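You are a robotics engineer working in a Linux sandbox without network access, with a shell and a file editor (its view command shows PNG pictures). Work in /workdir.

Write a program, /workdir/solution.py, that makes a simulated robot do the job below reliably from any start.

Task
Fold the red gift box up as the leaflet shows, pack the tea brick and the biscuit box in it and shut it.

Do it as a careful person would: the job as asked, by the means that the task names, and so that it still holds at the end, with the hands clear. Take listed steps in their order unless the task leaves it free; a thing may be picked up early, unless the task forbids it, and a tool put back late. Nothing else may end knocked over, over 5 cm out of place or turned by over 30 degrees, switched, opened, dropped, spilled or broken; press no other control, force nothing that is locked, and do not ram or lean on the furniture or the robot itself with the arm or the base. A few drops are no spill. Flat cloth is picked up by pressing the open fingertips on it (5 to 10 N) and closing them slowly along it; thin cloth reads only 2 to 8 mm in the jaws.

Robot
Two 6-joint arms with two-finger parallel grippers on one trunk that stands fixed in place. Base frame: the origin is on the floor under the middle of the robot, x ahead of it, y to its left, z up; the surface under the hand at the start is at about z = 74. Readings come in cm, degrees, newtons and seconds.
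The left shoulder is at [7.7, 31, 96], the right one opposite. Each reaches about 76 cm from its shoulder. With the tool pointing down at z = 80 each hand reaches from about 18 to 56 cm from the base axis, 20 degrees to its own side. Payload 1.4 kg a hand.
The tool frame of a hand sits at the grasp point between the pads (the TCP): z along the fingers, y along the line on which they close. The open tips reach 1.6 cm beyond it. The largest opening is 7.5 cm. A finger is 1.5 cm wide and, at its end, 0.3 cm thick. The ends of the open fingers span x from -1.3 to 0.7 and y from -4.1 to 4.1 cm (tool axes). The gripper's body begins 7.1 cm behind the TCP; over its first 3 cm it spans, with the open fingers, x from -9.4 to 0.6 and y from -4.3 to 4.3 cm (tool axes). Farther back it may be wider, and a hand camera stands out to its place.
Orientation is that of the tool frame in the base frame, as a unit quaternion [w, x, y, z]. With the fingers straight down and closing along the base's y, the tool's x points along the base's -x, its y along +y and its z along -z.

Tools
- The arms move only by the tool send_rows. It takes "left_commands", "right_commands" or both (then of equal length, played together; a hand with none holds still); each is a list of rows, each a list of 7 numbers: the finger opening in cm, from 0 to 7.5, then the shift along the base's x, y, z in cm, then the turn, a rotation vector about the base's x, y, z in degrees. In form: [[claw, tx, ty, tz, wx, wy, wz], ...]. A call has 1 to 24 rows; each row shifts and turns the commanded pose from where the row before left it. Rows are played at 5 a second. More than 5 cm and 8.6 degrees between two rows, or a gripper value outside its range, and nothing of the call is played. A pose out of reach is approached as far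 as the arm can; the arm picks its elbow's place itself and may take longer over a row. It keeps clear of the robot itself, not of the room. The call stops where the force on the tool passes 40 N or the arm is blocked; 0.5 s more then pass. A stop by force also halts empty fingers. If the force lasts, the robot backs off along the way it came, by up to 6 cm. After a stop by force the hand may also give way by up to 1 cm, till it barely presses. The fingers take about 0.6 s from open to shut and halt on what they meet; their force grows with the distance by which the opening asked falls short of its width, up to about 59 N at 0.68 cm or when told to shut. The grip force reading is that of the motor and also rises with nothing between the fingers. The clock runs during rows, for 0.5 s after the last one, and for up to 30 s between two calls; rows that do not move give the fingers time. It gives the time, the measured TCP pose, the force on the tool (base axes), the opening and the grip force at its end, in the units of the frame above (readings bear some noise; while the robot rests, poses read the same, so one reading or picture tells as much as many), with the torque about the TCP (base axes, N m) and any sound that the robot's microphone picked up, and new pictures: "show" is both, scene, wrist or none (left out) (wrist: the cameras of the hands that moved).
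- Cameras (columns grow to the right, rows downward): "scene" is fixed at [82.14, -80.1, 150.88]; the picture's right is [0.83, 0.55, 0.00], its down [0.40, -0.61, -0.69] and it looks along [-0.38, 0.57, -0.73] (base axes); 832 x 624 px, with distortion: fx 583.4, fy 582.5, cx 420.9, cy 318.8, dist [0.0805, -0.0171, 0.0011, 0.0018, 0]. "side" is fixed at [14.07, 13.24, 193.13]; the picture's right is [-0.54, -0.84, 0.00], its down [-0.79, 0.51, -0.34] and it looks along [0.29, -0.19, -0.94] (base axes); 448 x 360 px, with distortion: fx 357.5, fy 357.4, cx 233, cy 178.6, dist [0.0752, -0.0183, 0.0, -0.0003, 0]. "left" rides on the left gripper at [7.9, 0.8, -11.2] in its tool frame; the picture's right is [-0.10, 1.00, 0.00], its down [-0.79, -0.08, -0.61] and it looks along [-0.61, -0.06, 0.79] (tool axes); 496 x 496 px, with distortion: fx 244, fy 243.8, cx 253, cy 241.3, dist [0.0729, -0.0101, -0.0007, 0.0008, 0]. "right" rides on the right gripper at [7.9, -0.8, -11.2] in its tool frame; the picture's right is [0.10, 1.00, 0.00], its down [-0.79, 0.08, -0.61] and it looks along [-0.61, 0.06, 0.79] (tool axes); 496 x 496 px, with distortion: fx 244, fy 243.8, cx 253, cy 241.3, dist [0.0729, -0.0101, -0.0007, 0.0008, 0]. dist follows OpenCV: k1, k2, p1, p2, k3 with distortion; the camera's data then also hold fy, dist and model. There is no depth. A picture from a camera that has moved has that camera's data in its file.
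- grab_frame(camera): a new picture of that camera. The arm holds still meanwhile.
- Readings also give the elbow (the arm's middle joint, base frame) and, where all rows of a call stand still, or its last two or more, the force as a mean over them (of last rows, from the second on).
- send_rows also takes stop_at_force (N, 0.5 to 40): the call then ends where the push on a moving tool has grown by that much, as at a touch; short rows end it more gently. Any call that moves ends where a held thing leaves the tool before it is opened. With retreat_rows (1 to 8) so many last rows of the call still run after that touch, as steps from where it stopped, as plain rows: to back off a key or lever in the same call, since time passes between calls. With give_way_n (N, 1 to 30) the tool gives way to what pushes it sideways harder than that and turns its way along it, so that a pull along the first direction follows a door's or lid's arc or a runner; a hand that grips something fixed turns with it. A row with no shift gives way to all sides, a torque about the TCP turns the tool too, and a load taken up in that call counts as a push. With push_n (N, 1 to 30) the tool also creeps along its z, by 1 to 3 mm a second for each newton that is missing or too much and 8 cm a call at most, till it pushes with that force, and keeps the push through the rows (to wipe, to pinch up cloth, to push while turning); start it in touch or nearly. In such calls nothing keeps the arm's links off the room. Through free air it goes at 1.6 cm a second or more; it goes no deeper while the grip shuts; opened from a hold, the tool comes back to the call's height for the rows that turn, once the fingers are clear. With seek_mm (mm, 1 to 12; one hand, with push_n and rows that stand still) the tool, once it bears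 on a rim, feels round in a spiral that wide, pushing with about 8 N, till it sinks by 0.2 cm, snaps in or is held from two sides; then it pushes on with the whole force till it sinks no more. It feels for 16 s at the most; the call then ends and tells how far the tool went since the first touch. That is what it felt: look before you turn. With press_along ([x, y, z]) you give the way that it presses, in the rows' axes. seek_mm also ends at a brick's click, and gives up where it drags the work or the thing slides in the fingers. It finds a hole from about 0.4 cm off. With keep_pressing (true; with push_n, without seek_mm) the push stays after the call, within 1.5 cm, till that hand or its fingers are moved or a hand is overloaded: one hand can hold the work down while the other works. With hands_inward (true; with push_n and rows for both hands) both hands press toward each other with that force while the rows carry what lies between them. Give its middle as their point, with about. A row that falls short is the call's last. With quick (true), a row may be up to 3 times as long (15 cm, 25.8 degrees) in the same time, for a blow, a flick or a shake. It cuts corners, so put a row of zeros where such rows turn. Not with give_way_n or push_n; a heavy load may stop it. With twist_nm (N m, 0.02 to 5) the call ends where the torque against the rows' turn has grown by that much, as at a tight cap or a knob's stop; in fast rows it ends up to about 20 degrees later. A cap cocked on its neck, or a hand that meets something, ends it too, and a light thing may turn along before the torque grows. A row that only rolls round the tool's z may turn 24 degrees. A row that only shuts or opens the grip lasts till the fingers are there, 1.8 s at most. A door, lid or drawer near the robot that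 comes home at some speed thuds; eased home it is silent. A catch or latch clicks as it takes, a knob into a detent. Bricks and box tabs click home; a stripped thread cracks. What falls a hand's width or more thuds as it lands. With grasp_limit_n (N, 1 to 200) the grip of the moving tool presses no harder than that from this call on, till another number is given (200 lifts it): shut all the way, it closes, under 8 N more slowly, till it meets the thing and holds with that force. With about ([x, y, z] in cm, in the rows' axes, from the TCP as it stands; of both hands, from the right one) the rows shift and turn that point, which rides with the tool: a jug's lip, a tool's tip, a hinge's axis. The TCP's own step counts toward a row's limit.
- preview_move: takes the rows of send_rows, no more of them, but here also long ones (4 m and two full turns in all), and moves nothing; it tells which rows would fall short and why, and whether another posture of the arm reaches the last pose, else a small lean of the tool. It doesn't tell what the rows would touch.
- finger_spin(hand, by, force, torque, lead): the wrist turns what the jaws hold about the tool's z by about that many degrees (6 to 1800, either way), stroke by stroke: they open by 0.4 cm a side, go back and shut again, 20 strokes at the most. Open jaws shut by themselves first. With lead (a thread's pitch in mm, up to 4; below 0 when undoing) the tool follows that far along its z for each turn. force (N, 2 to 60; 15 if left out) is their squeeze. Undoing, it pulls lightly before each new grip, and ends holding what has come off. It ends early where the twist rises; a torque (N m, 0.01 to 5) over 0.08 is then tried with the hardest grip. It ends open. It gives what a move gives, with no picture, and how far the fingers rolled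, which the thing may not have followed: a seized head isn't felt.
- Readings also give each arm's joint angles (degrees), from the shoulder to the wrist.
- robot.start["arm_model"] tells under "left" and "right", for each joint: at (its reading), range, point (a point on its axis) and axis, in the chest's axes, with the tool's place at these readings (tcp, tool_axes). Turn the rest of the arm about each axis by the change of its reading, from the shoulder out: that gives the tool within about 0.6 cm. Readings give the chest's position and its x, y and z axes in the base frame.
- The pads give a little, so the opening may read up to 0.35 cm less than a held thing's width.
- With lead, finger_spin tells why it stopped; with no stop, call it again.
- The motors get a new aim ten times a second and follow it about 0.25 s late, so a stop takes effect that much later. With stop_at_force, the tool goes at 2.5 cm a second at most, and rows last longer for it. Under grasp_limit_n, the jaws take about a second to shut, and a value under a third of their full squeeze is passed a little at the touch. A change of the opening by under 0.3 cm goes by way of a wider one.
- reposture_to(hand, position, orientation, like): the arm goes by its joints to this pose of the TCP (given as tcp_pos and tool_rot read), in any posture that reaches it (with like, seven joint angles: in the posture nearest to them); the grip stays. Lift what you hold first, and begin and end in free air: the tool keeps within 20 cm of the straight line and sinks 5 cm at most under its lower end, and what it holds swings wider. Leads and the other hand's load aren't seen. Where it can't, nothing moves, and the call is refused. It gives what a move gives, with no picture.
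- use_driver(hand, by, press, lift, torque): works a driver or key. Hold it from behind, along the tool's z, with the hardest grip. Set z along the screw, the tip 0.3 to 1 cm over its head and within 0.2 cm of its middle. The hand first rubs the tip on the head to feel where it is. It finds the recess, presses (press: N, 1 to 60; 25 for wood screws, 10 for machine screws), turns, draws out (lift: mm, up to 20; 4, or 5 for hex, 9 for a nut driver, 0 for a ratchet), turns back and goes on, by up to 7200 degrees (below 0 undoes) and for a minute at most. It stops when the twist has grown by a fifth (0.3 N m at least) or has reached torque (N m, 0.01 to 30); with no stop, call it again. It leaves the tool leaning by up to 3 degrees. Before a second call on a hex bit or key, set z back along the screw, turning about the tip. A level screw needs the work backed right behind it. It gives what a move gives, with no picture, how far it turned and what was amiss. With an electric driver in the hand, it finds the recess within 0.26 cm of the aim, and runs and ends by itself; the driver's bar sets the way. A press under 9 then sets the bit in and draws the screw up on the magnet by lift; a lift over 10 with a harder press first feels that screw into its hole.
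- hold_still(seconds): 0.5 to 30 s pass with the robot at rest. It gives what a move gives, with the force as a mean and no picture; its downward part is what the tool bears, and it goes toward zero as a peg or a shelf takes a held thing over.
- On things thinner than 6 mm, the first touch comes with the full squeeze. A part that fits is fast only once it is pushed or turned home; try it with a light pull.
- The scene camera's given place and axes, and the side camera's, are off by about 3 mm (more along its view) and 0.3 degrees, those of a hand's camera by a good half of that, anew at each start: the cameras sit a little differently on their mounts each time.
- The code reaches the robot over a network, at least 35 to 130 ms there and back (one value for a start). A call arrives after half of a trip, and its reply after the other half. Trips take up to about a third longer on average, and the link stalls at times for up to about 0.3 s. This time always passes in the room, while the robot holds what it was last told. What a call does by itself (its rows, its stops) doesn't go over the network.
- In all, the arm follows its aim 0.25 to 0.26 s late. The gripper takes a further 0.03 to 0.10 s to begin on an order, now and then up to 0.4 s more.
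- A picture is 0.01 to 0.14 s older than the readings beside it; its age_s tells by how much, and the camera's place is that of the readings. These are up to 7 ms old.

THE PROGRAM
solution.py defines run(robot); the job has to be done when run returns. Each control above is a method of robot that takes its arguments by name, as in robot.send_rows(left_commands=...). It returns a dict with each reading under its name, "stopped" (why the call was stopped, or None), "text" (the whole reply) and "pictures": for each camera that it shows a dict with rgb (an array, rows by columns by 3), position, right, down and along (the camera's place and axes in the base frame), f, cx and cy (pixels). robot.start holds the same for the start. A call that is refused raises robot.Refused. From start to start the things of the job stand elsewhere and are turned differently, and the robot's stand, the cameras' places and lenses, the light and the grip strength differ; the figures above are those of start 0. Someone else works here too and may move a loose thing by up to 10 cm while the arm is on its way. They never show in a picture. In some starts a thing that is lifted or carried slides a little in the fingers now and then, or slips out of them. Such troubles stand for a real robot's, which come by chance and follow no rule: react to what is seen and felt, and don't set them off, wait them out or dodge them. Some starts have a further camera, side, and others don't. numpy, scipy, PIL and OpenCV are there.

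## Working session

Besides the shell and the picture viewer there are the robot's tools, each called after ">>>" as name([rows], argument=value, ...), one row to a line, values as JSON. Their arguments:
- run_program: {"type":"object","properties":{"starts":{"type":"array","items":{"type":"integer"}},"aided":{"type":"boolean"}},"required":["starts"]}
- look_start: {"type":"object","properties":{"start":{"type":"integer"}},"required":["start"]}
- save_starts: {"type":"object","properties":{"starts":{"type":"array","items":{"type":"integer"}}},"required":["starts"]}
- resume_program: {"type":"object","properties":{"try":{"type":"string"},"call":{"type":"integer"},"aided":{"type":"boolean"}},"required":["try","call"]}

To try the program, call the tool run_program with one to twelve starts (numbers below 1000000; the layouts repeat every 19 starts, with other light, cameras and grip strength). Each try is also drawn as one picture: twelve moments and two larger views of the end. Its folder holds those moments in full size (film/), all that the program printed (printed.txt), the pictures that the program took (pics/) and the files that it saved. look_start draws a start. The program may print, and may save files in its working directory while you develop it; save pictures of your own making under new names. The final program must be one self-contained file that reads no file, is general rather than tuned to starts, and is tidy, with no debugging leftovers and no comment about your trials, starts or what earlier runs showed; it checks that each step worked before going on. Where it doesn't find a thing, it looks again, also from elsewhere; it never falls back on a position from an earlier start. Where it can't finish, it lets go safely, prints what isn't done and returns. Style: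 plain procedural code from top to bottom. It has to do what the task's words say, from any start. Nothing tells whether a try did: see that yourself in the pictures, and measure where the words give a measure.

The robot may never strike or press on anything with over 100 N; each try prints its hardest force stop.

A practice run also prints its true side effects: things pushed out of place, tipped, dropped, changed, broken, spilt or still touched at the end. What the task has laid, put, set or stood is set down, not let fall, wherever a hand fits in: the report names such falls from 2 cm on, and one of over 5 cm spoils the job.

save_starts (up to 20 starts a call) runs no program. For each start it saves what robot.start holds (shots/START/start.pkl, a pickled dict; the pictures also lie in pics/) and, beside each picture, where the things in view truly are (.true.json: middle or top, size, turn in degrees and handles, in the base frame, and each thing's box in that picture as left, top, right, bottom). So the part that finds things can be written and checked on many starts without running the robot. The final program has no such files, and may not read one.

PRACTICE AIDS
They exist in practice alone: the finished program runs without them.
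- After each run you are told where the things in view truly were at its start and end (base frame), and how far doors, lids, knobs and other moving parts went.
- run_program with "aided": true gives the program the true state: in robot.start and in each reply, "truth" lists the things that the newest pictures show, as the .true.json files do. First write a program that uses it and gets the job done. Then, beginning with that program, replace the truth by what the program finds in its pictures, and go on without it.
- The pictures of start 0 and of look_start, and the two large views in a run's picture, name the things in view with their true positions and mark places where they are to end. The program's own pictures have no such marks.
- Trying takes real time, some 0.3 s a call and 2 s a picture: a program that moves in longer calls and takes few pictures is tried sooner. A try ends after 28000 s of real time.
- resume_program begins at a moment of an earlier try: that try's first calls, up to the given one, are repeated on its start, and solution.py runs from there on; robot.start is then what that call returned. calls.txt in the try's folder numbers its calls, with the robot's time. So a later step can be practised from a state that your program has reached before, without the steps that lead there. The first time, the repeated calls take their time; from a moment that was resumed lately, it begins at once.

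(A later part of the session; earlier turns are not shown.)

```bash
cd /workdir && cat dev/find.py dev/mot.py
```

```text
# ---------------------------------------------------------------- finding things on the table
ITEMS = {"tea brick": np.array([9.0, 5.2, 2.0]), "biscuit box": np.array([10.5, 4.8, 1.9])}
HANDLER = {"tea brick": "left", "biscuit box": "right"}
CELL = 0.5
MAP_X, MAP_Y = np.meshgrid(np.arange(10, 90, CELL), np.arange(-62, 62, CELL), indexing="ij")
CORNERS = np.array([[x, y, z] for x in (-0.5, 0.5) for y in (-0.5, 0.5) for z in (-0.5, 0.5)])


def camera_of(view):
    return view["k"], *view_pose(view, S["x"], np.zeros(6))[:2]


def from_above(view, image, height):
    """An image laid out on the map of the table; zero where the camera does not look."""
    uv, depth = to_pixels(*camera_of(view), np.stack([MAP_X, MAP_Y, np.full_like(MAP_X, TABLE_Z + height)], -1))
    return sample(image, np.clip(uv, -50, 5000)) * (depth > 3)


def wood_colour(view):
    table = (MAP_X > 27) & (MAP_X < 75) & (np.abs(MAP_Y) < 52)
    colours = np.stack([from_above(view, view[key], 0)[table] for key in ("red", "warm", "light")], 1)
    wood = (colours[:, 0] < view["level"] - 0.04) & (colours[:, 1] > view["warm level"]) & (colours[:, 2] > 40)
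    return np.median(colours[wood], 0) if wood.sum() > 30 else np.array([0.13, 0.2, 100])


def evidence(view, name):
    """For each pixel: 1 where it has the thing's colour, -1 where it has not, 0 where the robot may hide it."""
    if name in view:
        return view[name]
    red, warm = view["red"] - view["wood"][0], view["warm"] - view["wood"][1]
    pale, green = -(red + warm) / 0.12, 0.6 * warm - red
    if name == "tea brick":
        value = (pale - 0.5) / 0.25 - 9 * (np.abs(red - warm) > 0.07)
    elif name == "biscuit box":
        value = (green - 0.105) / 0.04
    else:
        value = (view["red"] - view["level"]) / 0.05
    hidden = (pale > (0.9 if name == "box" else 1.6)) | (view["light"] < np.where(pale > 0.25, 0.5 * view["wood"][2], 14))
    hidden &= (green < 0.105) & (view["red"] < view["level"])
    view[name] = (np.clip(value, -1, 1) * ~hidden).astype(np.float32)
    return view[name]


def best_match(views, name, height, outlines, yaws, region):
    """The place where flat outlines agree best with the views, and the share of them that is seen there."""
    maps = np.array([from_above(view, evidence(view, name), height) for view in views])
    weights = np.array([0.6 if view["name"] in HANDS else 1.0 for view in views])[:, None, None]
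    merged = np.sum(maps * weights, 0) / np.maximum(np.sum(np.abs(maps) * weights, 0), 0.6)
    half = int(max(np.abs(outline).max() for outline in outlines) * 1.2 / CELL) + 6
    best = (-np.inf, None)
    for yaw in yaws:
        inside = np.zeros((2 * half + 1, 2 * half + 1), np.uint8)
        for outline in outlines:
            cells = np.asarray(outline) @ rot_z(yaw)[:2, :2].T / CELL + half
            cv2.fillPoly(inside, [np.round(cells[:, ::-1] * 8).astype(np.int32)], 1, cv2.LINE_8, 3)
        ring = cv2.dilate(inside, np.ones((11, 11), np.uint8)) - cv2.dilate(inside, np.ones((3, 3), np.uint8))
        kernel = (inside / inside.sum() - ring / ring.sum()) / 2
        score = cv2.filter2D(merged.astype(np.float32), -1, kernel.astype(np.float32), borderType=cv2.BORDER_CONSTANT) * region
        at = np.unravel_index(np.argmax(score), score.shape)
        if score[at] > best[0]:
            best = (score[at], np.array([MAP_X[at], MAP_Y[at], yaw]))
    return best


def find_blank(views):
    return best_match(views, "box", CARD, [PANELS[name][3] for name in NAMES], np.arange(-88, 89, 4), MAP_X < 65)


def find_item(views, name):
    size, near = ITEMS[name], np.hypot(MAP_X - 6, MAP_Y - 30 * SIDE[HANDLER[name]]) < 76
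    return best_match(views, name, 0.7 * size[2], [CORNERS[[0, 2, 6, 4], :2] * size[:2]], np.arange(-90, 90, 10), near)


def outline_score(camera, image, corners, band):
    """How well a brick with these corners fills its outline in a picture, and nothing outside it."""
    uv, depth = to_pixels(*camera, corners)
    hull = cv2.convexHull(uv.astype(np.float32))[:, 0]
    sides = np.roll(hull, -1, 0) - hull
    lengths = np.linalg.norm(sides, axis=1) + 1e-6
    outward = np.c_[sides[:, 1], -sides[:, 0]] / lengths[:, None]
    outward *= np.sign(np.sum(outward * (hull - hull.mean(0))))
    reach = np.array([-1, -0.6, -0.2, 0.2, 0.6, 1]) * max(band * camera[0][0, 0] / depth.mean(), 2.0)
    points = hull[:, None, None] + sides[:, None, None] * np.linspace(0.04, 0.96, 16)[:, None, None]
    points = points + outward[:, None, None] * reach[:, None]
    values = sample(image, np.clip(points, -50, 5000).reshape(-1, 6, 2)).reshape(len(hull), -1, 6)
    return float(lengths @ np.mean(values * -np.sign(reach), (1, 2)) / lengths.sum())


def fit_item(views, name, pose_of, units):
    """Adjust the figures of which pose_of makes an item's middle and axes. Returns them and their score."""
    pictures = [(camera_of(view), evidence(view, name)) for view in views]

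    def misfit(figures, band):
        middle, axes = pose_of(figures * units)
        corners = middle + (CORNERS * ITEMS[name]) @ axes.T
        return 0.002 * figures @ figures - np.mean([outline_score(*picture, corners, band) for picture in pictures])

    figures = np.zeros(len(units))
    for band in (1.8, 0.8, 0.35):
        simplex = figures + np.vstack([np.zeros(len(units)), np.eye(len(units))]) * band / 2
        result = minimize(misfit, figures, (band,), "Nelder-Mead", options={"initial_simplex": simplex, "xatol": 0.02, "fatol": 0.002})
        figures = result.x
    return figures * units, -result.fun


def refine_item(views, name, spot):
    def lying(change):
        return np.r_[spot[:2] + change[:2], TABLE_Z + ITEMS[name][2] / 2], rot_z(spot[2] + change[2])

    change, score = fit_item(views, name, lying, np.array([1.0, 1.0, 10.0]))
    return score, spot + change


def cover(views, changes):
    """The red that the box would cover with these figures of the state changed, less the rest that it would cover."""
    x = S["x"].copy()
    x[list(changes)] = list(changes.values())
    frames, total = panel_frames(x[PLACE_AT:PLACE_AT + 3], angles(x)), 0.0
    for view in views:
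        k, pos, axes = camera_of(view)
        pixel = np.linalg.norm(frames["floor"][1] - pos) / k[0, 0]
        total += cv2.mean(evidence(view, "box") * box_mask(view, pos, axes, frames))[0] / 255 * view["red"].size * pixel ** 2
    return total

# ---------------------------------------------------------------- moving
STICK = np.array([0.24, 0.8, 0.6, 0.45, 0.5, 0.42])  # degrees by which friction holds each joint back
STIFF = np.array([70.0, 70.0, 80.0, 14.0, 14.0, 8.0])  # N m per radian of each joint's servo
TIP = np.array([0.0, 0.0, 1.75])  # end of the shut fingers in the tool frame
NO_FORCE = np.zeros(3)


class Trouble(Exception):
    pass


def to_base(point):
    """A point of the box frame (z from the table up) in the base frame."""
    return rot_z(place()[2]) @ np.asarray(point, float) + [place()[0], place()[1], TABLE_Z]


def to_box(point):
    return rot_z(place()[2]).T @ (point - [place()[0], place()[1], TABLE_Z])


def way(point, lean, gap=0.0, finger=0, force=NO_FORCE, at=(0, 0, 0)):
    """A waypoint in the box frame: the fingertips (or that of one finger) on a point, pushing with a force."""
    turn = rot_z(place()[2])
    tool = turn @ (lean if np.ndim(lean) == 2 else tool_axes(*lean))
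    return to_base(point) - tool @ (TIP + [0, finger * gap / 2, 0] + at), tool, gap, turn @ np.asarray(force, float)


def aimed(hand):
    return (*true_chain(hand, S["want"][hand], S["x"])[2:], S["gap"][hand], S["push"][hand])


def reachable(hand, pose, room=2.0):
    return joint_room(joints_for(hand, *pose[:2])) >= room


def joints_near(hand, pos, tool):
    """Joint readings for a pose. At a joint's limit the fingertips keep their place and the tool leans otherwise."""
    q = joints_for(hand, pos, tool)
    if joint_room(q) >= 2:
        return q

    def misses(joints):
        got_pos, got_tool = true_chain(hand, joints, S["x"])[2:]
        return np.r_[20 * (got_pos + got_tool @ TIP - pos - tool @ TIP), turn_between(tool, got_tool) / 2]

    best = least_squares(misses, np.clip(q, JOINT_LO + 2.1, JOINT_HI - 2.1), bounds=(JOINT_LO + 2, JOINT_HI - 2), xtol=1e-4)
    eased(hand, q, np.linalg.norm(best.fun) * 2)
    if np.linalg.norm(best.fun) > 9:
        raise Trouble("a pose lies out of the %s arm's reach" % hand)
    return best.x


def lead_for(hand, q, force):
    """Degrees by which the joints must be led for the fingertips to push with this force."""
    points, axes, pos, tool = arm_chain(hand, q)
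    return np.degrees(np.sum(axes * np.cross(pos + tool @ TIP - points, force), 1) / 100 / STIFF)


def rows_to(poses):
    """Rows for send_rows through lists of (position, axes, opening), and the entry that each row heads for."""
    rows, heads = {hand: [] for hand in poses}, []
    for k in range(len(next(iter(poses.values())))):
        steps = {}
        for hand, track in poses.items():
            old = track[k - 1] if k else S["aim"][hand]
            steps[hand] = np.r_[track[k][0] - old[0], turn_between(old[1], track[k][1])]
        parts = int(max(max(np.linalg.norm(v[:3]) / 4.8, np.linalg.norm(v[3:]) / 8.4) for v in steps.values())) + 1
        if len(heads) + parts > 24:
            break
        heads += [k] * parts
        for hand, v in steps.items():
            rows[hand] += [[float(poses[hand][k][2]), *(float(c) for c in v / parts)]] * parts
    return rows, heads


def check_reach(reply):
    """Note the hands whose rows were cut short; a little is borne, more ends the step."""
    for key in [key for key in reply if "out of reach" in key]:
        S["cut_short"].update(hand for hand in HANDS if hand in key)
        dev(key + reply[key])
        if any(float(cm) > 1 or float(turn) > 4 for cm, turn in re.findall(r"by ([\d.]+) cm and ([\d.]+) deg", reply[key])):
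            raise Trouble(key)


def regain_aim():
    """In free air, put the commanded pose of a hand that was cut short back where it is taken to be."""
    while S["cut_short"]:
        hand = S["cut_short"].pop()
        pos, tool = S["aim"][hand]
        S["reply"] = S["robot"].reposture_to(hand=hand, position=pos.tolist(), like=S["reply"][hand + "_joint angles"],
                                             orientation=np.roll(Rot.from_matrix(tool).as_quat(), 1).tolist())
        note(S["reply"], {})


def start_afresh():
    """After a move that did not run to its end, plan on from where the arms are."""
    for hand in HANDS:
        S["want"][hand], S["drag"][hand], S["push"][hand] = read_joints(S["reply"], hand), np.zeros(6), NO_FORCE


def play(tracks, show="none", **options):
    """Run lists of (joints, opening, force), one to a row, leading each joint by its friction and its load."""
    poses = {hand: [] for hand in tracks}
    for hand, track in tracks.items():
        S["extra"][hand] = NO_FORCE
        for q, gap, force in track:
            S["drag"][hand] = np.clip(S["drag"][hand] + (q - S["want"][hand]) / 0.1, -1, 1)
            led = np.clip(q + STICK * S["drag"][hand] + lead_for(hand, q, force), JOINT_LO + 0.5, JOINT_HI - 0.5)
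            poses[hand].append((*forward(hand, led), gap))
            S["want"][hand], S["gap"][hand], S["push"][hand] = q, gap, force
    while True:
        rows, heads = rows_to(poses)
        left = len(next(iter(poses.values()))) - heads[-1] - 1
        try:
            reply = S["reply"] = S["robot"].send_rows(show="none" if left else show, **options,
                                                      **{hand + "_commands": rows[hand] for hand in rows})
        except S["robot"].Refused as refusal:
            start_afresh()
            raise Trouble(str(refusal))
        why, done = reply["stopped"], heads[-1] + 1
        S["clicks"] += reply.get("heard", "").count("click")
        if not why:
            S["aim"].update({hand: track[done - 1][:2] for hand, track in poses.items()})
        elif "left the tool" in why and not S["load"]:
            row = re.search(r"row (\d+)", why)
            done = heads[min(int(row.group(1)), len(heads)) - 1] if row else 0
            for hand in HANDS:
                poses.setdefault(hand, [(*S["aim"][hand], S["gap"][hand])] * (heads[-1] + 1 + left))
                S["aim"][hand] = read_pose(reply, hand)
        else:
            S["aim"] = {hand: read_pose(reply, hand) for hand in HANDS}
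            start_afresh()
            note(reply, tracks)
            raise Trouble(why)
        note(reply, tracks)
        check_reach(reply)
        poses = {hand: track[done:] for hand, track in poses.items()}
        if not left and not why:
            return reply


def move(speed=12.0, rest=0, show="none", squeeze=None, **paths):
    """Take the hands through lists of waypoints, in straight lines and in step with each other."""
    paths = {hand: [aimed(hand)] + (path if isinstance(path, list) else [path]) for hand, path in paths.items()}
    tracks = {hand: [] for hand in paths}
    for k in range(1, max(len(path) for path in paths.values())):
        legs = {hand: (path[min(k - 1, len(path) - 1)], path[min(k, len(path) - 1)]) for hand, path in paths.items()}
        count = max(max(np.linalg.norm(b[0] - a[0]) * 5 / speed, np.linalg.norm(turn_between(a[1], b[1])) / min(6.0, speed),
                        abs(b[2] - a[2]) / 2.0, np.linalg.norm(b[3] - a[3]) / 6.0) for a, b in legs.values())
        count = max(1, int(np.ceil(count - 1e-6)))
        for hand, (a, b) in legs.items():
            turn = turn_between(a[1], b[1])
            for f in np.arange(1, count + 1) / count:
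                tool = turned(turn * f) @ a[1]
                tip = (a[0] + a[1] @ TIP) * (1 - f) + (b[0] + b[1] @ TIP) * f
                tracks[hand].append((joints_near(hand, tip - tool @ TIP, tool), a[2] + (b[2] - a[2]) * f, a[3] + (b[3] - a[3]) * f))
    for hand, track in tracks.items():
        track += [track[-1] if track else (S["want"][hand], S["gap"][hand], S["push"][hand])] * rest
    return play(tracks, show, **({"grasp_limit_n": squeeze} if squeeze else {}))


def swing(rest=0, show="none", **targets):
    """Take the hands to waypoints through free air, turning the joints evenly."""
    goal = {hand: joints_near(hand, *target[:2]) for hand, target in targets.items()}
    count = 1
    while True:
        tracks = {hand: [S["want"][hand] + (q - S["want"][hand]) * i / count for i in range(count + 1)]
                  for hand, q in goal.items()}
        poses = [[forward(hand, q) for q in track] for hand, track in tracks.items()]
        if all(np.linalg.norm(b[0] - a[0]) < 3.2 and np.linalg.norm(turn_between(a[1], b[1])) < 6.0
               for row in poses for a, b in zip(row, row[1:])):
            break
        count += 1
    return play({hand: [(q, targets[hand][2], NO_FORCE) for q in track[1:] + [track[-1]] * rest]
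                 for hand, track in tracks.items()}, show)


def tip_now(hand, finger=0, at=(0, 0, 0)):
    pos, tool = hand_pose(hand)
    return to_box(pos + tool @ (TIP + [0, finger * S["gap"][hand] / 2, 0] + at))


def tip_aimed(hand, finger=0, at=(0, 0, 0)):
    pos, tool = aimed(hand)[:2]
    return to_box(pos + tool @ (TIP + [0, finger * S["gap"][hand] / 2, 0] + at))


def missing_force(hand):
    """The further push (box frame) that would bring the fingertips to where they are aimed."""
    q = S["want"][hand]
    points, axes, pos, tool = arm_chain(hand, q)
    levers = np.cross(axes, pos + tool @ TIP - points)
    give = levers.T @ (levers / STIFF[:, None]) / 100
    return rot_z(-place()[2]) @ np.linalg.solve(give, rot_z(place()[2]) @ (tip_aimed(hand) - tip_now(hand)))


def nudge(hand, waypoint, speed=8.0, gain=0.7, most=12.0):
    """Go to a waypoint against an unknown load, with the push that was missing at the ones before."""
    extra = S["extra"][hand]
    move(speed, **{hand: (*waypoint[:3], waypoint[3] + extra)})
    trace(hand)
    S["extra"][hand] = extra + gain * rot_z(place()[2]) @ missing_force(hand)
    if np.linalg.norm(S["extra"][hand]) > most:
        raise Trouble("the %s hand is held back" % hand)


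def wait(seconds):
    S["reply"] = S["robot"].hold_still(seconds=seconds)
    note(S["reply"], {})
```

```bash
cd /workdir && cat dev/front.py dev/pack.py dev/job.py dev/dbg.py
```

```text
# ---------------------------------------------------------------- looking round
LOOKOUTS = (((38, 32, 100), -30, 20), ((34, 40, 98), 5, 10), ((30, 38, 101), -15, 25), ((38, 34, 99), 35, 5))


def lookout(hand, number=0):
    (x, y, z), yaw, pitch = LOOKOUTS[number]
    return np.array([x, y * SIDE[hand], z], float), tool_axes(yaw * SIDE[hand], pitch), 0.0, NO_FORCE


def look_round(find, enough, what):
    """Look over the table from one place after another, till the thing is found."""
    views = []
    for number in range(len(LOOKOUTS)):
        views += views_of(swing(1, "both", **both(lambda h: lookout(h, number))))
        score, spot = find(views)
        dev("round " + what, score * 100, *spot)
        if score > enough - 0.04 * number:
            return spot, views
    raise Trouble("the %s is not to be seen" % what)


def locate_blank():
    spot, views = look_round(find_blank, 0.6, "blank")
    for i, spread in enumerate((2.0, 2.0, 4.0)):
        expect(PLACE_AT + i, spot[i], spread)
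    fit_views([view for view in views if view["name"] not in HANDS])
    seen(fit_views(views))


def blank_in_place(reply):
    """Fit the blank to new pictures. If it is not where it was, keep nothing of them."""
    views, kept = views_of(reply), (S["x"].copy(), S["cov"].copy())
    seen(fit_views(views))
    dev("shares", *(100 * view["found"] / max(view["shown"], 1) for view in views))
    if any(view["shown"] > 40 and view["found"] < 0.4 * view["shown"] for view in views):
        S["x"], S["cov"] = kept
        return False
    return True


def calibrate(hand):
    """Show the blank to a hand's camera in several postures, which tells how far the arm is from its readings."""
    s = SIDE[hand]
    for shift, (yaw, pitch, roll) in (((-4, 10, 20), (-40, 5, 0)), ((-8, 4, 12), (0, 10, -15)),
                                      ((0, 5, 10), (-100, 10, 15)), ((-4, 10, 20), (-50, 20, 10))):
        middle = np.r_[np.clip(place()[:2], (37, -6), (41, 6)), TABLE_Z]
        pose = middle + np.multiply(shift, (1, s, 1)), tool_axes(yaw * s, pitch, roll * s), 0.0
        if not blank_in_place(swing(1, "both", **{hand: pose})):
            locate_blank()
    swing(**{hand: lookout(hand)})


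# ---------------------------------------------------------------- the goods
PARKING = {"tea brick": np.array([46.0, 47.5, 0.0]), "biscuit box": np.array([45.0, -43.0, 0.0])}
PACK_PITCH = 30


def at_item(spot, z, pitch, gap):
    tool = tool_axes(spot[2], pitch)
    return np.array([*spot[:2], TABLE_Z + z]) - tool @ TIP, tool, gap, NO_FORCE


def trunk_room(pos, tool):
    """How far the gripper's body and its camera stay from the beam that carries the arms."""
    points = pos + np.array([[-9.4, -5, -7], [-9.4, 5, -7], [9.5, 0, -11], [0, -6.4, -7], [0, 6.4, -7]]) @ tool.T
    return np.min(np.maximum(points[:, 0] - 16, points[:, 2] - 84))


def best_grip(hand, spot):
    """Where the fingertips go and how they lean: square across the item's middle if the arm allows."""
    options = []
    for yaw in (spot[2] % 180, spot[2] % 180 - 180):
        for skew in (0, -12, 12, -24, 24):
            for pitch in (PACK_PITCH, 20, 40, 10):
                for short in (0.0, 1.5):
                    grip = np.r_[spot[:2] - short * rot_z(yaw)[:2, 0], yaw + skew]
                    low, high = (at_item(grip, z, pitch, 0)[:2] for z in (0.9, 7))
                    room = min(joint_room(joints_for(hand, *low)), joint_room(joints_for(hand, *high)))
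                    cost = abs(skew) / 3 + abs(pitch - PACK_PITCH) / 5 + 2 * short + abs(yaw) / 60
                    options.append((min(room, 12) - cost - 100 * (min(room, trunk_room(*low)) < 3), grip, pitch))
    score, grip, pitch = max(options, key=lambda option: option[0])
    if score < -50:
        raise Trouble("an item lies out of reach")
    return grip, pitch


def locate_item(name):
    S["spot"][name] = look_round(lambda views: find_item(views, name), 0.66, name)[0]


def hover_over(name):
    """Bring the open fingers over an item, and correct its place by the hand's camera."""
    hand = HANDLER[name]
    for _ in range(5):
        if name not in S["spot"]:
            locate_item(name)
        grip, pitch = best_grip(hand, S["spot"][name])
        views = views_of(swing(1, "wrist", **{hand: at_item(grip, 7, pitch, 7.5)}))
        score, spot = refine_item(views, name, S["spot"][name])
        change = spot - S["spot"].pop(name)
        item_seen(name, score, spot)
        if score > 0.5:
            S["spot"][name] = spot
            if np.linalg.norm(change[:2]) < 2.5 and abs(change[2]) < 20:
                return best_grip(hand, spot)
    raise Trouble("the %s cannot be made out" % name)


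def holding(name):
    return abs(S["reply"][HANDLER[name] + "_finger_gap"] - ITEMS[name][1] + 0.1) < 0.5


def pick_up(name):
    hand = HANDLER[name]
    grip, pitch = hover_over(name)
    move(8, **{hand: [at_item(grip, z, pitch, 7.5) for z in (5, 2.6)]})
    move(3, 1, **{hand: at_item(grip, 0.9, pitch, 7.5)})
    trace(hand)
    move(8, 3, **{hand: at_item(grip, 0.9, pitch, 0.0)})
    S["load"] = name
    move(8, **{hand: at_item(grip, 2.4, pitch, 0.0)})
    trace(hand)
    if not holding(name):
        raise Trouble("the fingers missed the %s" % name)
    return grip, pitch


def set_aside(name, grip, pitch):
    """Set the held item down at the side, clear of the folding."""
    hand, spot = HANDLER[name], PARKING[name]
    move(12, **{hand: [at_item(grip + f * (spot - grip), 2.4, pitch, 0.0) for f in (0.25, 0.5, 0.75, 1)]})
    move(4, 1, **{hand: at_item(spot, 0.8, pitch, 0.0)})
    if not holding(name):
        raise Trouble("the %s slipped" % name)
    S["load"], S["spot"][name] = None, spot.copy()
    move(8, 2, **{hand: at_item(spot, 0.8, pitch, 7.5)})
    move(12, **{hand: raised(hand, 7)})


def park(name):
    set_aside(name, *pick_up(name))
    swing(**{HANDLER[name]: lookout(HANDLER[name])})


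def handle(step, name):
    """Do something with an item; if it is missed or lost, let go, look for it and begin again."""
    hand = HANDLER[name]
    for attempt in range(4):
        try:
            return step(name)
        except Trouble as trouble:
            if attempt == 3:
                raise
            print("%s: %s" % (name, trouble))
            S["load"] = None
            S["spot"].pop(name, None)
            move(8, 2, **{hand: raised(hand, 0, 7.5)})
            move(10, **{hand: raised(hand, max(0.0, 10 - tip_aimed(hand)[2]))})


# ---------------------------------------------------------------- sliding the blank to the work place
ENDS = ((8.3, 14.97), (-8.3, 14.97), (0.0, 23.35))  # opposite edges: back ears, front ears, side flaps


def route():
    """Places on the way: first back from the leaflet's corner of the table, then across, then forward."""
    start = place().copy()
    outline = np.array([to_base((x, y, 0)) for name in NAMES for x, y in PANELS[name][3]])
    room = min(to_base((8.3, y, 0))[0] for y in (-16.2, 16.2)) - 27.5
    back = start - [np.clip(min(outline[outline[:, 1] < 2, 0].max(initial=0) - 56, room), 0, 3.5), 0, 0]
    if np.linalg.norm((start - WORK_PLACE) / (1, 1, 3)) < 4:
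        corners = [start, WORK_PLACE]
    else:
        corners = [start, back, np.r_[min(back[0], WORK_PLACE[0]), WORK_PLACE[1:]], WORK_PLACE]
    return [a + f * (b - a) for a, b in zip(corners, corners[1:]) if np.any(a != b)
            for f in stops(0, 1, 2.5 / np.linalg.norm((b - a) / (1, 1, 3)))]


def reach_along(places, ends):
    """Through how many of these places both hands can keep hold of these ends."""
    start, count = place().copy(), 0
    for where in [start] + places:
        set_place(where)
        if not all(reachable(h, pose, 5) and pose[0][0] > 27 for h, pose in over_ends(*ends).items()):
            break
        count += 1
    set_place(start)
    return count


def slide_blank(places, x, reach):
    """Squeeze the blank end to end and slide it over the table."""
    land_at_ends(x, reach)
    move(3, 1, **both(lambda h: [edge_way(h, x, reach, 0, 0, (inward, -6)) for inward in (3, 6)]))
    while places and edge_tip("left")[1] - edge_tip("right")[1] > 2 * reach - 2.2:
        paths = both(lambda h: [])
        for where in places[:3]:
            before = both(lambda h: to_base((x, SIDE[h] * reach, 0)))
            set_place(where)
            for h in HANDS:
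                step = to_box(before[h]) - (x, SIDE[h] * reach, 0)
                paths[h].append(edge_way(h, x, reach, 0, 0, (6, -4.5), drag=-2.5 * step / max(np.linalg.norm(step), 0.2)))
        move(5, **paths)
        dev("span", edge_tip("left")[1] - edge_tip("right")[1] - 2 * reach, edge_tip("left")[2], edge_tip("right")[2])
        places = places[3:]
    leave_ends(x, reach)


def at_work_place(cm, degrees):
    return np.linalg.norm(place()[:2] - WORK_PLACE[:2]) < cm and abs(place()[2] - WORK_PLACE[2]) < degrees


def bring_blank():
    for attempt in range(8):
        if at_work_place(0.6 + 0.12 * attempt, 1.5 + 0.3 * attempt):
            return
        ends = max(ENDS, key=lambda pair: reach_along(route(), pair))
        count = reach_along(route(), ends)
        dev("ends", *ends, count, len(route()))
        if count < 2:
            raise Trouble("the blank lies out of reach")
        loosen_place(0.1, 0.3)
        if blank_in_place(swing(1, "both", **over_ends(*ends))):
            slide_blank(route()[:count - 1 if count <= len(route()) else None], *ends)
            if blank_in_place(S["reply"]):
                continue
        locate_blank()
    raise Trouble("the blank could not be brought to the work place")


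# ---------------------------------------------------------------- packing
PACKED = {"tea brick": (0.3, 3.0), "biscuit box": (0.2, -3.4)}  # side by side, end on to the back wall


def lie_in_hand(name, views):
    """How far the held item's middle lies ahead of the fingertips and above them."""
    pos, tool = hand_pose(HANDLER[name])
    level = tool @ tool_axes(0, PACK_PITCH).T

    def held(figures):
        return pos + tool @ TIP + level @ (figures[:3] + (0, 0, 0.15)), level @ rot_y(figures[3])

    figures, score = fit_item(views, name, held, np.array([1.0, 0.1, 0.07, 0.6]))
    dev("in hand", *figures, score * 100)
    return figures[:3] if score > 0.4 else np.array([0.4, 0, 0])


def pack(name):
    """Lower an item between the walls and set it on the floor of the box."""
    hand, middle = HANDLER[name], np.array(PACKED[name])

    def over(z, gap=0.0, force=0.0):
        return way((*middle, z), (0, PACK_PITCH, 0), gap, force=(0, 0, -force))

    grip, pitch = pick_up(name)
    while pitch != PACK_PITCH:
        set_aside(name, grip, pitch)
        grip, pitch = pick_up(name)
    beside = [way((x, y * SIDE[hand], z), (0, PACK_PITCH, 0)) for x, y, z in ((0, 25, 2.6), (-3.5, 20, 10), (-3.5, 8, 10))]
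    move(12, **{hand: beside})
    views = views_of(move(10, 1, "wrist", **{hand: over(10)}))
    loosen_place(0.3, 1.0)
    seen(fit_views(views))
    offset = lie_in_hand(name, views)
    middle[0] -= offset[0]
    for _ in range(3):
        move(6, 1, **{hand: over(8.6)})
        middle -= 0.7 * (tip_now(hand) - tip_aimed(hand))[:2] * (1, 0)
        move(4, **{hand: over(5.0 - offset[2])})
        trace(hand)
        if tip_now(hand)[2] < 6.0 - offset[2]:
            break
        middle[0] += 0.5
    move(6, **{hand: over(2.3 - offset[2])})
    middle[0] = min(6.25 - ITEMS[name][0] / 2 - offset[0], 0.4) - (tip_now(hand) - tip_aimed(hand))[0]
    move(3, **{hand: over(2.1 - offset[2])})
    move(2, 1, **{hand: over(1.2 - offset[2], force=2)})
    trace(hand)
    if not holding(name) or tip_now(hand)[2] > 2.0 - offset[2]:
        raise Trouble("the %s did not reach the floor of the box" % name)
    S["load"] = None
    move(6, 1, **{hand: over(1.2 - offset[2], ITEMS[name][1] + 0.9)})
    move(10, **{hand: over(9.5, ITEMS[name][1] + 0.9)})
    swing(1, "both", **{hand: aside(hand)})
    loosen_place(0.7, 2.0)
    look()
    item_at(name)


# ---------------------------------------------------------------- the job
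def lift_flaps(name, grip, least, **expected):
    """Pry two opposite flaps off the table, so that a finger gets under them."""
    for S["tries"] in range(4):
        mark("pry " + name)
        bring_blank()
        try:
            pry(*grip)
        except Trouble as trouble:
            print("%s: %s" % (name, trouble))
            step_back()
        for hand in HANDS:
            for part, (angle, spread) in expected.items():
                guess(spread, **{hand + " " + part: angle})
        look()
        if min(angles()[hand + " " + name] for hand in HANDS) > least:
            return
    raise Trouble("the %s flaps do not lift" % name)


def get_ready():
    locate_blank()
    for hand in HANDS:
        calibrate(hand)
    for name in ITEMS:
        handle(park, name)
    lift_flaps("inner", (0, 16.7, 6.65, 3.3, 40, 46), 6, outer=(0, 1), top=(3, 1), inner=(11, 8))
    lift_flaps("back ear", (8.3, 9.5, 5.47, 2, 20, 34), 8, back_ear=(14, 7))


def fold_walls_and_ears():
    for hand in HANDS:
        fold(crease_back_ear, hand, hand + " back ear", 78)
    fold(loosen_front, "left", "front", 14)
    fold(crease_front_wall, "left", "front", 74)
    for hand in HANDS:
        fold(crease_front_ear, hand, hand + " front ear", 78)
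    fold(crease_back_wall, "left", "back", 38)


def roll_side_walls():
    fold(bend_side, "right", "right outer", 35)
    WATCH[:] = ['B', 'Ro', 'Rt', 'Ri']
    set_side("right", hold_back_wall, False)
    hold_side_wall("right")
    release("left")
    swing(1, "both", left=aside("left"))
    loosen_place(0.4, 1.0)
    guess(2, back=87)
    look()
    WATCH[:] = ['B', 'Lo', 'Lt', 'Li']
    set_side("left", hold_side_wall, True)
    loose("right")
    guess(3, back=85)
    step_back()


def pack_goods():
    WATCH[:] = ['F', 'B']
    for name in ITEMS:
        mark("pack " + name)
        handle(pack, name)


def shut_box():
    WATCH[:] = ['F', 'B', 'lid', 'tuck', 'Lw', 'Rw']
    for hand in HANDS:
        fold(crease_wing, hand, hand + " wing", 80)
    fold(crease_tuck, "right", "tuck", 35)
    fold(shut_lid, "left", "lid", 85)
    if not S["shut"]:
        raise Trouble("the lid does not go all the way down")


def give_up():
    """Set down what is held, let go and take both hands out of the way."""
    try:
        let_go()
        move(10, **both(lambda h: raised(h, max(0.0, 16 - tip_aimed(h)[2]))))
    except Trouble as trouble:
        print("The hands could not be taken clear: %s" % trouble)


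JOB = (("laying out the blank", get_ready), ("folding the walls and ears", fold_walls_and_ears),
       ("rolling the side walls", roll_side_walls), ("packing the goods", pack_goods), ("shutting the lid", shut_box))


def run(robot):
    begin(robot)
    for number, (_, step) in enumerate(JOB):
        try:
            step()
        except (Trouble, robot.Refused) as trouble:
            print("Stopped: %s. Not done: %s." % (trouble, ", ".join(what for what, _ in JOB[number:])))
            give_up()
            return
    print("The box is folded, packed and shut.")

import pickle, time
np.set_printoptions(suppress=True, precision=2, linewidth=200)
LOG = []
SHORT = {"front wall": "F", "back wall": "B", "lid": "lid", "tuck flap": "tuck", "left front ear": "LFe", "left back ear": "LBe",
         "right front ear": "RFe", "right back ear": "RBe", "left outer wall": "Lo", "left wall top": "Lt", "left inner wall": "Li",
         "right outer wall": "Ro", "right wall top": "Rt", "right inner wall": "Ri", "left lid wing": "Lw", "right lid wing": "Rw"}
def truth(reply=None):
    return {t["name"].replace("red gift box ", ""): t for t in (reply or S["reply"]).get("truth", [])}
def tstr(reply=None):
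    T = truth(reply); b = T.get("red gift box"); out = ""
    if b: out = "box %s %.0f t%s" % (b["centre"], b["yaw"] + 90, b.get("tilt"))
    return out + " " + " ".join("%s=%.0f" % (SHORT[k], T[k]["now"]) for k in SHORT if k in T and abs(T[k]["now"]) > 1)
def note(reply, tracks):
    LOG.append(dict(t=reply["time_s"], shown=bool(reply.get("pictures")), want={h: S["want"][h].copy() for h in HANDS}, drag={h: S["drag"][h].copy() for h in HANDS},
                    aim=dict(S["aim"]), push=dict(S["push"]), gap=dict(S["gap"]), x=S["x"].copy(), cov=S["cov"].copy(), r={**reply, "pictures": {}, "text": ""}))
    for k in reply:
        if any(w in k for w in ("leant", "sound", "heard", "click")): print("   !", k, reply[k])
def say(tag, *hands):
    r = S["reply"]
    print("#%d %s" % (len(LOG), tag), " ".join("%s %s d%s F%s" % (h[0].upper(), tip_now(h), tip_now(h) - tip_aimed(h), np.round(r.get(h + "_mean force", r[h + "_ft_force"]), 0)) for h in hands), tstr())
def dump():
    pickle.dump(LOG, open("log.pkl", "wb"))
def resume(run, call):
    L = pickle.load(open("/workdir/runs/%s/log.pkl" % run, "rb"))
    e = [l for l in L if abs(l["t"] - S["reply"]["time_s"]) < 0.3][-1] if call is None else L[call - 1]
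    for k in ("want", "drag", "aim", "push", "gap", "x", "cov"): S[k] = e[k]
    LOG.extend({**l, "r": {**l["r"], "pictures": {}, "text": ""}} for l in L[:call])
import builtins
OUT = open("log.txt", "w") if "DRY" not in globals() and __name__ not in ("sol", "__main__") else None
def print(*a, **k):
    builtins.print(*a, **k, file=OUT, flush=True)
    if OUT and str(a[0]).startswith(("Stopped", "The box")): builtins.print("#%d" % len(LOG), *a)
run_job = globals().get("run")
def run(robot):
    try:
        if "main" in globals():
            begin(robot); main()
        else:
            run_job(robot)
    except Trouble as e:
        print("TROUBLE", e); builtins.print("TROUBLE #%d" % len(LOG), e)
    finally:
        dump()
def calibrate_dev():
    b = truth()["red gift box"]
    S["x"][PLACE_AT:PLACE_AT + 3] = [*b["centre"][:2], b["yaw"] + 90]
    fit_views([v for v in views_of(S["reply"]) if v["name"] not in HANDS])
    c = np.array([place()[0], place()[1], TABLE_Z])
    for h in HANDS:
        s = SIDE[h]
        for d, o in (((-4, 10, 20), (-40, 5, 0)), ((-8, 4, 12), (0, 10, -15)), ((0, 5, 10), (-100, 10, 15)), ((-4, 10, 20), (-50, 20, 10))):
            swing(rest=1, show="wrist", **{h: (c + np.array(d) * [1, s, 1], tool_axes(o[0] * s, o[1], o[2] * s), 0.0)})
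            print(h, "%.2f" % fit_views(views_of(S["reply"])), place(), end="; ")
        swing(**{h: (np.array([30, 30 * s, 96.0]), tool_axes(-30 * s, 10), 0.0)})
    print("\n", S["x"][:18], "\n", S["x"][18:36])
def sync_place(off):
    b = truth()["red gift box"]
    S["x"][PLACE_AT:PLACE_AT + 2] = np.array(b["centre"][:2]) + off
def place_offset():
    return place()[:2] - np.array(truth()["red gift box"]["centre"][:2])
def fine():
    return ' '.join('%s=%.1f' % (SHORT[k], t['now']) for k, t in truth().items() if k in SHORT and abs(t['now']) > .15)
def rep(tag, h, finger=0):
    r = S["reply"]; b = truth().get("red gift box")
    print("#%d" % len(LOG), tag, tip_now(h, finger), "d", tip_now(h, finger) - tip_aimed(h, finger), "F", np.round(rot_z(-place()[2]) @ r[h + "_ft_force"], 0), fine(), b and (b["centre"], b["yaw"] + 90))
def seen(share):
    if LOG: LOG[-1].update(x=S["x"].copy(), cov=S["cov"].copy())
    T = truth(); a = angles(); b = T.get("red gift box")
    full = {"front": "front wall", "back": "back wall", "lid": "lid", "tuck": "tuck flap"}
    for h in HANDS:
        full.update({h + " " + k: h + " " + v for k, v in (("front ear", "front ear"), ("back ear", "back ear"), ("outer", "outer wall"), ("top", "wall top"), ("inner", "inner wall"), ("wing", "lid wing"))})
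    out = ["%s %.0f/%s" % (SHORT[full[n]], a[n], "%.0f" % T[full[n]]["now"] if full[n] in T else "?") for n in a
           if abs(a[n]) > 2.5 or (full[n] in T and abs(T[full[n]]["now"]) > 2.5)]
    print("#%d look %.2f" % (len(LOG), share), np.round(place(), 1), b and (b["centre"][:2], b["yaw"] + 90, b.get("tilt")), " ".join(out))
def first(run, call):
    if "DRY" in globals():
        L = pickle.load(open("/workdir/runs/%s/log.pkl" % run, "rb")); S["reply"] = L[call - 1]["r"]
    resume(run, call)
    if not all(np.linalg.norm(read_pose(LOG[-1]["r"], h)[0] - read_pose(S["reply"], h)[0]) < 0.5 for h in HANDS): print("DIVERGED", LOG[-1]["t"], S["reply"]["time_s"])
QUIET = [False]
def trace(h):
    if not QUIET[0]: print(" #%d %s" % (len(LOG), h[0]), np.round(tip_aimed(h), 1), np.round(tip_now(h) - tip_aimed(h), 1), np.round(rot_z(-place()[2]) @ S["push"][h]), "F", np.round(rot_z(-place()[2]) @ S["reply"][h + "_ft_force"]), "g%.2f" % S["reply"][h + "_finger_gap"], " ".join("%s=%.0f" % (SHORT[k], t["now"]) for k, t in truth().items() if k in SHORT and (not WATCH or SHORT[k] in WATCH) and abs(t["now"]) > 1))
WATCH = []
def dev(tag, *v):
    if not QUIET[0] or tag != "pry": print("  ", tag, *np.round(v, 1), " ".join("%s=%.0f" % (SHORT[k], t["now"]) for k, t in truth().items() if k in SHORT and (not WATCH or SHORT[k] in WATCH) and abs(t["now"]) > 1), (truth().get("red gift box") or {}).get("tilt") or "")
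def item_seen(name, score, spot):
    t = truth().get(name)
    print("#%d %s %.2f" % (len(LOG), name, score), np.round(spot, 1), t and np.round([*(spot[:2] - t["centre"][:2]), (spot[2] - t["yaw"] + 90) % 180 - 90], 1))
def item_at(name):
    t = truth().get(name)
    print(name, t and (to_box(np.array(t["centre"])), t["yaw"], t.get("tilt")))
def mark(tag):
    print("==", tag, "#%d t=%.0f" % (len(LOG), S["reply"]["time_s"]))
EASED = {}
def eased(hand, q, err):
    import sys
    f = sys._getframe(3)
    while f.f_code.co_name in ("move", "swing", "nudge") or f.f_code.co_name.startswith("<"): f = f.f_back
    key = (f.f_code.co_name, f.f_lineno, hand)
    if err > EASED.get(key, (0.5,))[0] + 1: print("   eased", *key, np.round(q), round(err, 1))
    EASED[key] = max(EASED.get(key, (0,)), (round(err, 1), tuple(int(v) for v in q)))
```

```bash
cd /workdir && cat dev/L.py | head -70; cat /tmp/t.py; grep -n "roll left" -A32 runs/063_start57/log.txt | cut -c1-220
```

```text
import sys; sys.path.insert(0,'/workdir/dev')
for f in ('k','v','est','find','mot','shape','steps','front','pack','job','dbg'): exec(open(f'/workdir/dev/{f}.py').read())
from common import load,montage,loadpic
def getlog(run): return pickle.load(open(f'/workdir/runs/{run}/log.pkl','rb'))
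def setstate(e):
    for k in ("want", "drag", "aim", "push", "gap", "x", "cov"): S[k] = e[k]
    S['reply']=e['r']
class R_: pass
def start_state(st):
    r=R_(); r.start=load(st%19); begin(r)
def entry_for(L,run,n):
    """log entry of picture number n, with its pictures put back"""
    import glob,os
    pics={os.path.basename(f)[4:-4]:loadpic(f[:-4]) for f in glob.glob(f'/workdir/runs/{run}/pics/{n:03d}_*.png')}
    h=next(k for k in pics if k in HANDS)
    def d(l):
        p,t=read_pose(l['r'],h); return np.linalg.norm(p+t@[7.9,.8*SIDE[h],-11.2]-pics[h]['position'])
    c=[i for i,l in enumerate(L) if d(l)<0.12]; i=min(c,key=lambda i:abs(i+1-n))
    return i,dict(L[i],r=dict(L[i]['r'],pictures=pics))
def picture_map(L,run):
    """call number -> picture number"""
    import glob,os,json
    out={}; last=-1
    nums=sorted({int(os.path.basename(f)[:3]) for f in glob.glob(f'/workdir/runs/{run}/pics/*.png')})
    for n in nums[1:]:
        cams={h:json.load(open(f'/workdir/runs/{run}/pics/{n:03d}_{h}.json'))['position'] for h in HANDS if os.path.exists(f'/workdir/runs/{run}/pics/{n:03d}_{h}.json')}
        for i in range(last+1,len(L)):
            if all(np.linalg.norm(read_pose(L[i]['r'],h)[0]+read_pose(L[i]['r'],h)[1]@[7.9,.8*SIDE[h],-11.2]-c)<0.15 for h,c in cams.items()):
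                out[i+1]=n; last=i; break
    return out
def with_pics(L,run,call,M):
    import glob,os
    pics={os.path.basename(f)[4:-4]:loadpic(f[:-4]) for f in glob.glob(f'/workdir/runs/{run}/pics/{M[call]:03d}_*.png')}
    setstate(dict(L[call-1],r=dict(L[call-1]['r'],pictures=pics))); S['x']=S['x'].copy(); S['cov']=S['cov'].copy()
    return views_of(S['reply'])
def overlay(V,name='box',crop=True):
    ims=[]
    for v in V:
        k,pos,axes=camera_of(v); m=box_mask(v,pos,axes,panel_frames(place(),angles())); im=np.clip(v['rgb']*1.3,0,255).astype(np.uint8); ev=evidence(v,name)
        e=np.stack([np.clip(ev,0,1)*255,np.clip(-ev,0,1)*120,np.clip(-ev,0,1)*120],-1).astype(np.uint8)
        for a in (im,e): cv2.drawContours(a,cv2.findContours(m,cv2.RETR_LIST,cv2.CHAIN_APPROX_NONE)[0],-1,(0,255,0),1)
        ys,xs=np.nonzero(m)
        if crop and len(ys):
            c=(ys.min()+ys.max())//2,(xs.min()+xs.max())//2; r=max(np.ptp(ys),np.ptp(xs))//2+30
            im,e=[cv2.resize(cv2.copyMakeBorder(a,400,400,400,400,0)[c[0]+400-r:c[0]+400+r,c[1]+400-r:c[1]+400+r],(300,300),interpolation=cv2.INTER_AREA) for a in (im,e)]
        ims.append(np.vstack([im,e]))
    return ims
def picture_map(L,run):
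    import glob,os
    return {n:n for n in sorted({int(os.path.basename(f)[:3]) for f in glob.glob(f'/workdir/runs/{run}/pics/*.png')})[1:]}
def logtext(run): return open(f'/workdir/runs/{run}/log.txt').read()
def picture_map(L,run):
    import glob,os,json
    nums=sorted({int(os.path.basename(f)[:3]) for f in glob.glob(f'/workdir/runs/{run}/pics/*.png')})[1:]
    calls=[i+1 for i,l in enumerate(L) if l.get('shown')]
    if calls: return dict(zip(calls,nums))
    cams={n:{h:json.load(open(f'/workdir/runs/{run}/pics/{n:03d}_{h}.json'))['position'] for h in HANDS if os.path.exists(f'/workdir/runs/{run}/pics/{n:03d}_{h}.json')} for n in nums}
    out={}
    for i,l in enumerate(L):
        at={h:read_pose(l['r'],h)[0]+read_pose(l['r'],h)[1]@[7.9,.8*SIDE[h],-11.2] for h in HANDS}
        c=[n for n in nums if i-3<=n<=i+50 and all(np.linalg.norm(at[h]-p)<0.13 for h,p in cams[n].items())]
        if c: out[i+1]=min(c,key=lambda n:(round(sum(np.linalg.norm(at[h]-p) for h,p in cams[n].items())/len(cams[n])/.04),abs(n-1.08*i)))
    return out
exec(open('/workdir/dev/L.py').read())
run,a,b,h=sys.argv[1],int(sys.argv[2]),int(sys.argv[3]),sys.argv[4]; keys=sys.argv[5].split(',')
start_state(int(run.split('start')[1])); L=getlog(run)
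for i in range(a,b+1):
    setstate(L[i-1]); T=truth(); bx=T.get('red gift box'); r=S['reply']
    print(i,np.round(tip_aimed(h),1),np.round(tip_now(h)-tip_aimed(h),1),'P',np.round(rot_z(-place()[2])@S['push'][h]),'F',np.round(rot_z(-place()[2])@r[h+'_ft_force']),'g%.1f/%.2f/%.0f'%(S['gap'][h],r[h+'_finger_gap'],r[h+'_grip_force']),' '.join('%s=%.0f'%(SHORT[k],t['now']) for k,t in sorted(T.items()) if k in SHORT and SHORT[k] in keys),bx and (*bx['centre'],bx['yaw']+90,bx.get('tilt')))
136:== roll left #231 t=494
137- #236 l [-1.2 11.3  7.3] [-0.1 -0.4 -0.3] [-0. -4. -5.] F [2. 3. 4.] g7.45 Lt=29 Li=32 Lo=90
138- #238 l [-0.4  8.   3.5] [-0.1 -0.  -0. ] [ 0. -1. -2.] F [-3.  3.  5.] g3.89 Li=40 Lt=99 Lo=90 B=88
139- #240 l [-0.5  8.3  1.7] [-0.1 -0.  -0.2] [-0. -1. -2.] F [0. 0. 3.] g3.16 Li=58 Lo=90 Lt=99 B=87
140- #243 l [-0.4  9.5  1.4] [-0.2 -0.1  0.1] [ 0.  0. -2.] F [ 0. -1. -0.] g0.88 Lo=90 Li=109 Lt=71
141- #244 l [-0.4  9.5  1.4] [-0.3 -0.  -0. ] [  0.   0. -13.] F [-0.  0. 12.] g0.88 Lo=90 Li=109 Lt=71
142- #245 l [-0.4  9.5  1.4] [-0.3 -0.   0. ] [ 0.  0. -3.] F [-0.  1. -0.] g1.24 Lo=90 Li=110 Lt=69
143- #246 l [-0.4  9.5  1.4] [-0.4  0.  -0.1] [  0.   0. -13.] F [ 0.  0. 11.] g0.87 Lo=90 Li=109 Lt=71
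144- #247 l [-0.4  9.5  1.4] [-0.4 -0.  -0.1] [ 0.  0. -3.] F [-1.  1.  0.] g1.31 Lo=90 Li=109 Lt=69
145- #248 l [-0.4  9.5  1.4] [-0.5  0.  -0.1] [  0.   0. -13.] F [ 0.  1. 12.] g0.84 Lo=90 Li=109 Lt=71
146- #249 l [-0.4  9.5  1.4] [-0.4 -0.  -0.1] [ 0.  0. -3.] F [-0.  1.  1.] g1.24 Lo=90 Li=109 Lt=69
147- #252 l [-0.4  9.5  7.1] [-0.5  0.1 -0.2] [  0.   0. -14.] F [-6.  1. 22.] g0.02 Lt=70 Li=109 Lo=90
148-left side wall: the left wall's tabs did not click
149-#259 look 0.81 [37.6  9.1 -2.5] ([36.9, 8.6], -2.0, 0) F 88/? B 89/? LFe 88/90 LBe 94/90 Lo 91/90 Lt 90/70 Li 90/109 RFe 83/90 RBe 94/90 Ro 90/90 Rt 90/82 Ri 90/98
150-#259 look 0.81 [37.5  9.1 -2.6] ([36.9, 8.6], -2.0, 0) F 88/? B 88/? LFe 88/90 LBe 94/90 Lo 91/90 Lt 90/70 Li 90/109 RFe 82/90 RBe 94/90 Ro 90/90 Rt 90/82 Ri 90/98
151-#262 look 0.83 [37.5  9.1 -2.6] ([36.9, 8.6], -2.0, 0) F 88/? B 88/? LFe 87/90 LBe 94/90 Lo 91/90 Lt 90/70 Li 90/109 RFe 81/90 RBe 94/90 Ro 90/90 Rt 90/82 Ri 90/98
152-== pack tea brick #262 t=553
153-#263 tea brick 0.90 [46.2 47.3 -0.4] [ 0.6  0.7 -0.4]
154- #265 l [ 6.9 38.6  0.9] [-0.  -0.2 -0.1] [0. 0. 0.] F [1. 0. 1.] g7.50 F=87 B=87
155- #267 l [ 7.  38.5  2.4] [-0.7 -0.4 -0.8] [0. 0. 0.] F [ 0. -1. -3.] g5.16 F=87 B=87
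156-#269 look 0.92 [37.4  9.1 -2.4] ([36.9, 8.6], -2.0, 0) F 88/87 B 88/87 LFe 87/90 LBe 94/90 Lo 91/90 Lt 90/70 Li 90/109 RFe 81/? RBe 94/? Ro 90/? Rt 90/82 Ri 90/98
157-   in hand 0.2 0.0 -0.1 0.7 70.4 F=87 B=87 
158- #271 l [0.4 2.8 5.1] [-0.4  0.3 -0.4] [0. 0. 0.] F [ 1. -1.  1.] g5.16 F=87 B=87
159- #274 l [0.9 3.  1.3] [-0.4  0.2 -0.2] [ 0.  0. -2.] F [-2.  0.  5.] g5.16 F=87 B=87
160-#277 look 0.85 [37.5  9.1 -2.4] ([36.9, 8.6], -2.0, 0) F 88/? B 88/? LFe 87/90 LBe 94/90 Lo 91/90 Lt 90/70 Li 90/109 RFe 81/90 RBe 94/90 Ro 90/90 Rt 90/82 Ri 90/98
161-tea brick (array([-0.01,  2.74,  1.3 ]), -3.0, 0)
162-== pack biscuit box #277 t=581
163-#278 biscuit box 0.83 [ 44.8 -42.8   0.2] [0.3 0.4 0.2]
164- #280 r [  9.5 -51.5   0.9] [-0.4  0.1 -0.4] [0. 0. 0.] F [-0. -0.  1.] g7.46 F=87 B=87
165- #282 r [  9.5 -51.5   2.4] [-0.7  0.2 -0.6] [0. 0. 0.] F [-2.  1. -2.] g4.60 F=87 B=87
166-#284 look 0.83 [37.3  9.1 -2.6] ([36.9, 8.6], -2.0, 0) F 88/87 B 88/87 LFe 87/? LBe 94/? Lo 91/? Lt 90/70 Li 90/109 RFe 81/90 RBe 94/90 Ro 90/90 Rt 90/82 Ri 90/98
167-   in hand 0.9 0.1 -0.1 -0.5 76.3 F=87 B=87 
168- #286 r [-0.4 -3.4  5.1] [-0.4 -0.3 -0.4] [0. 0. 0.] F [ 0. -1.  1.] g4.60 F=87 B=87
```

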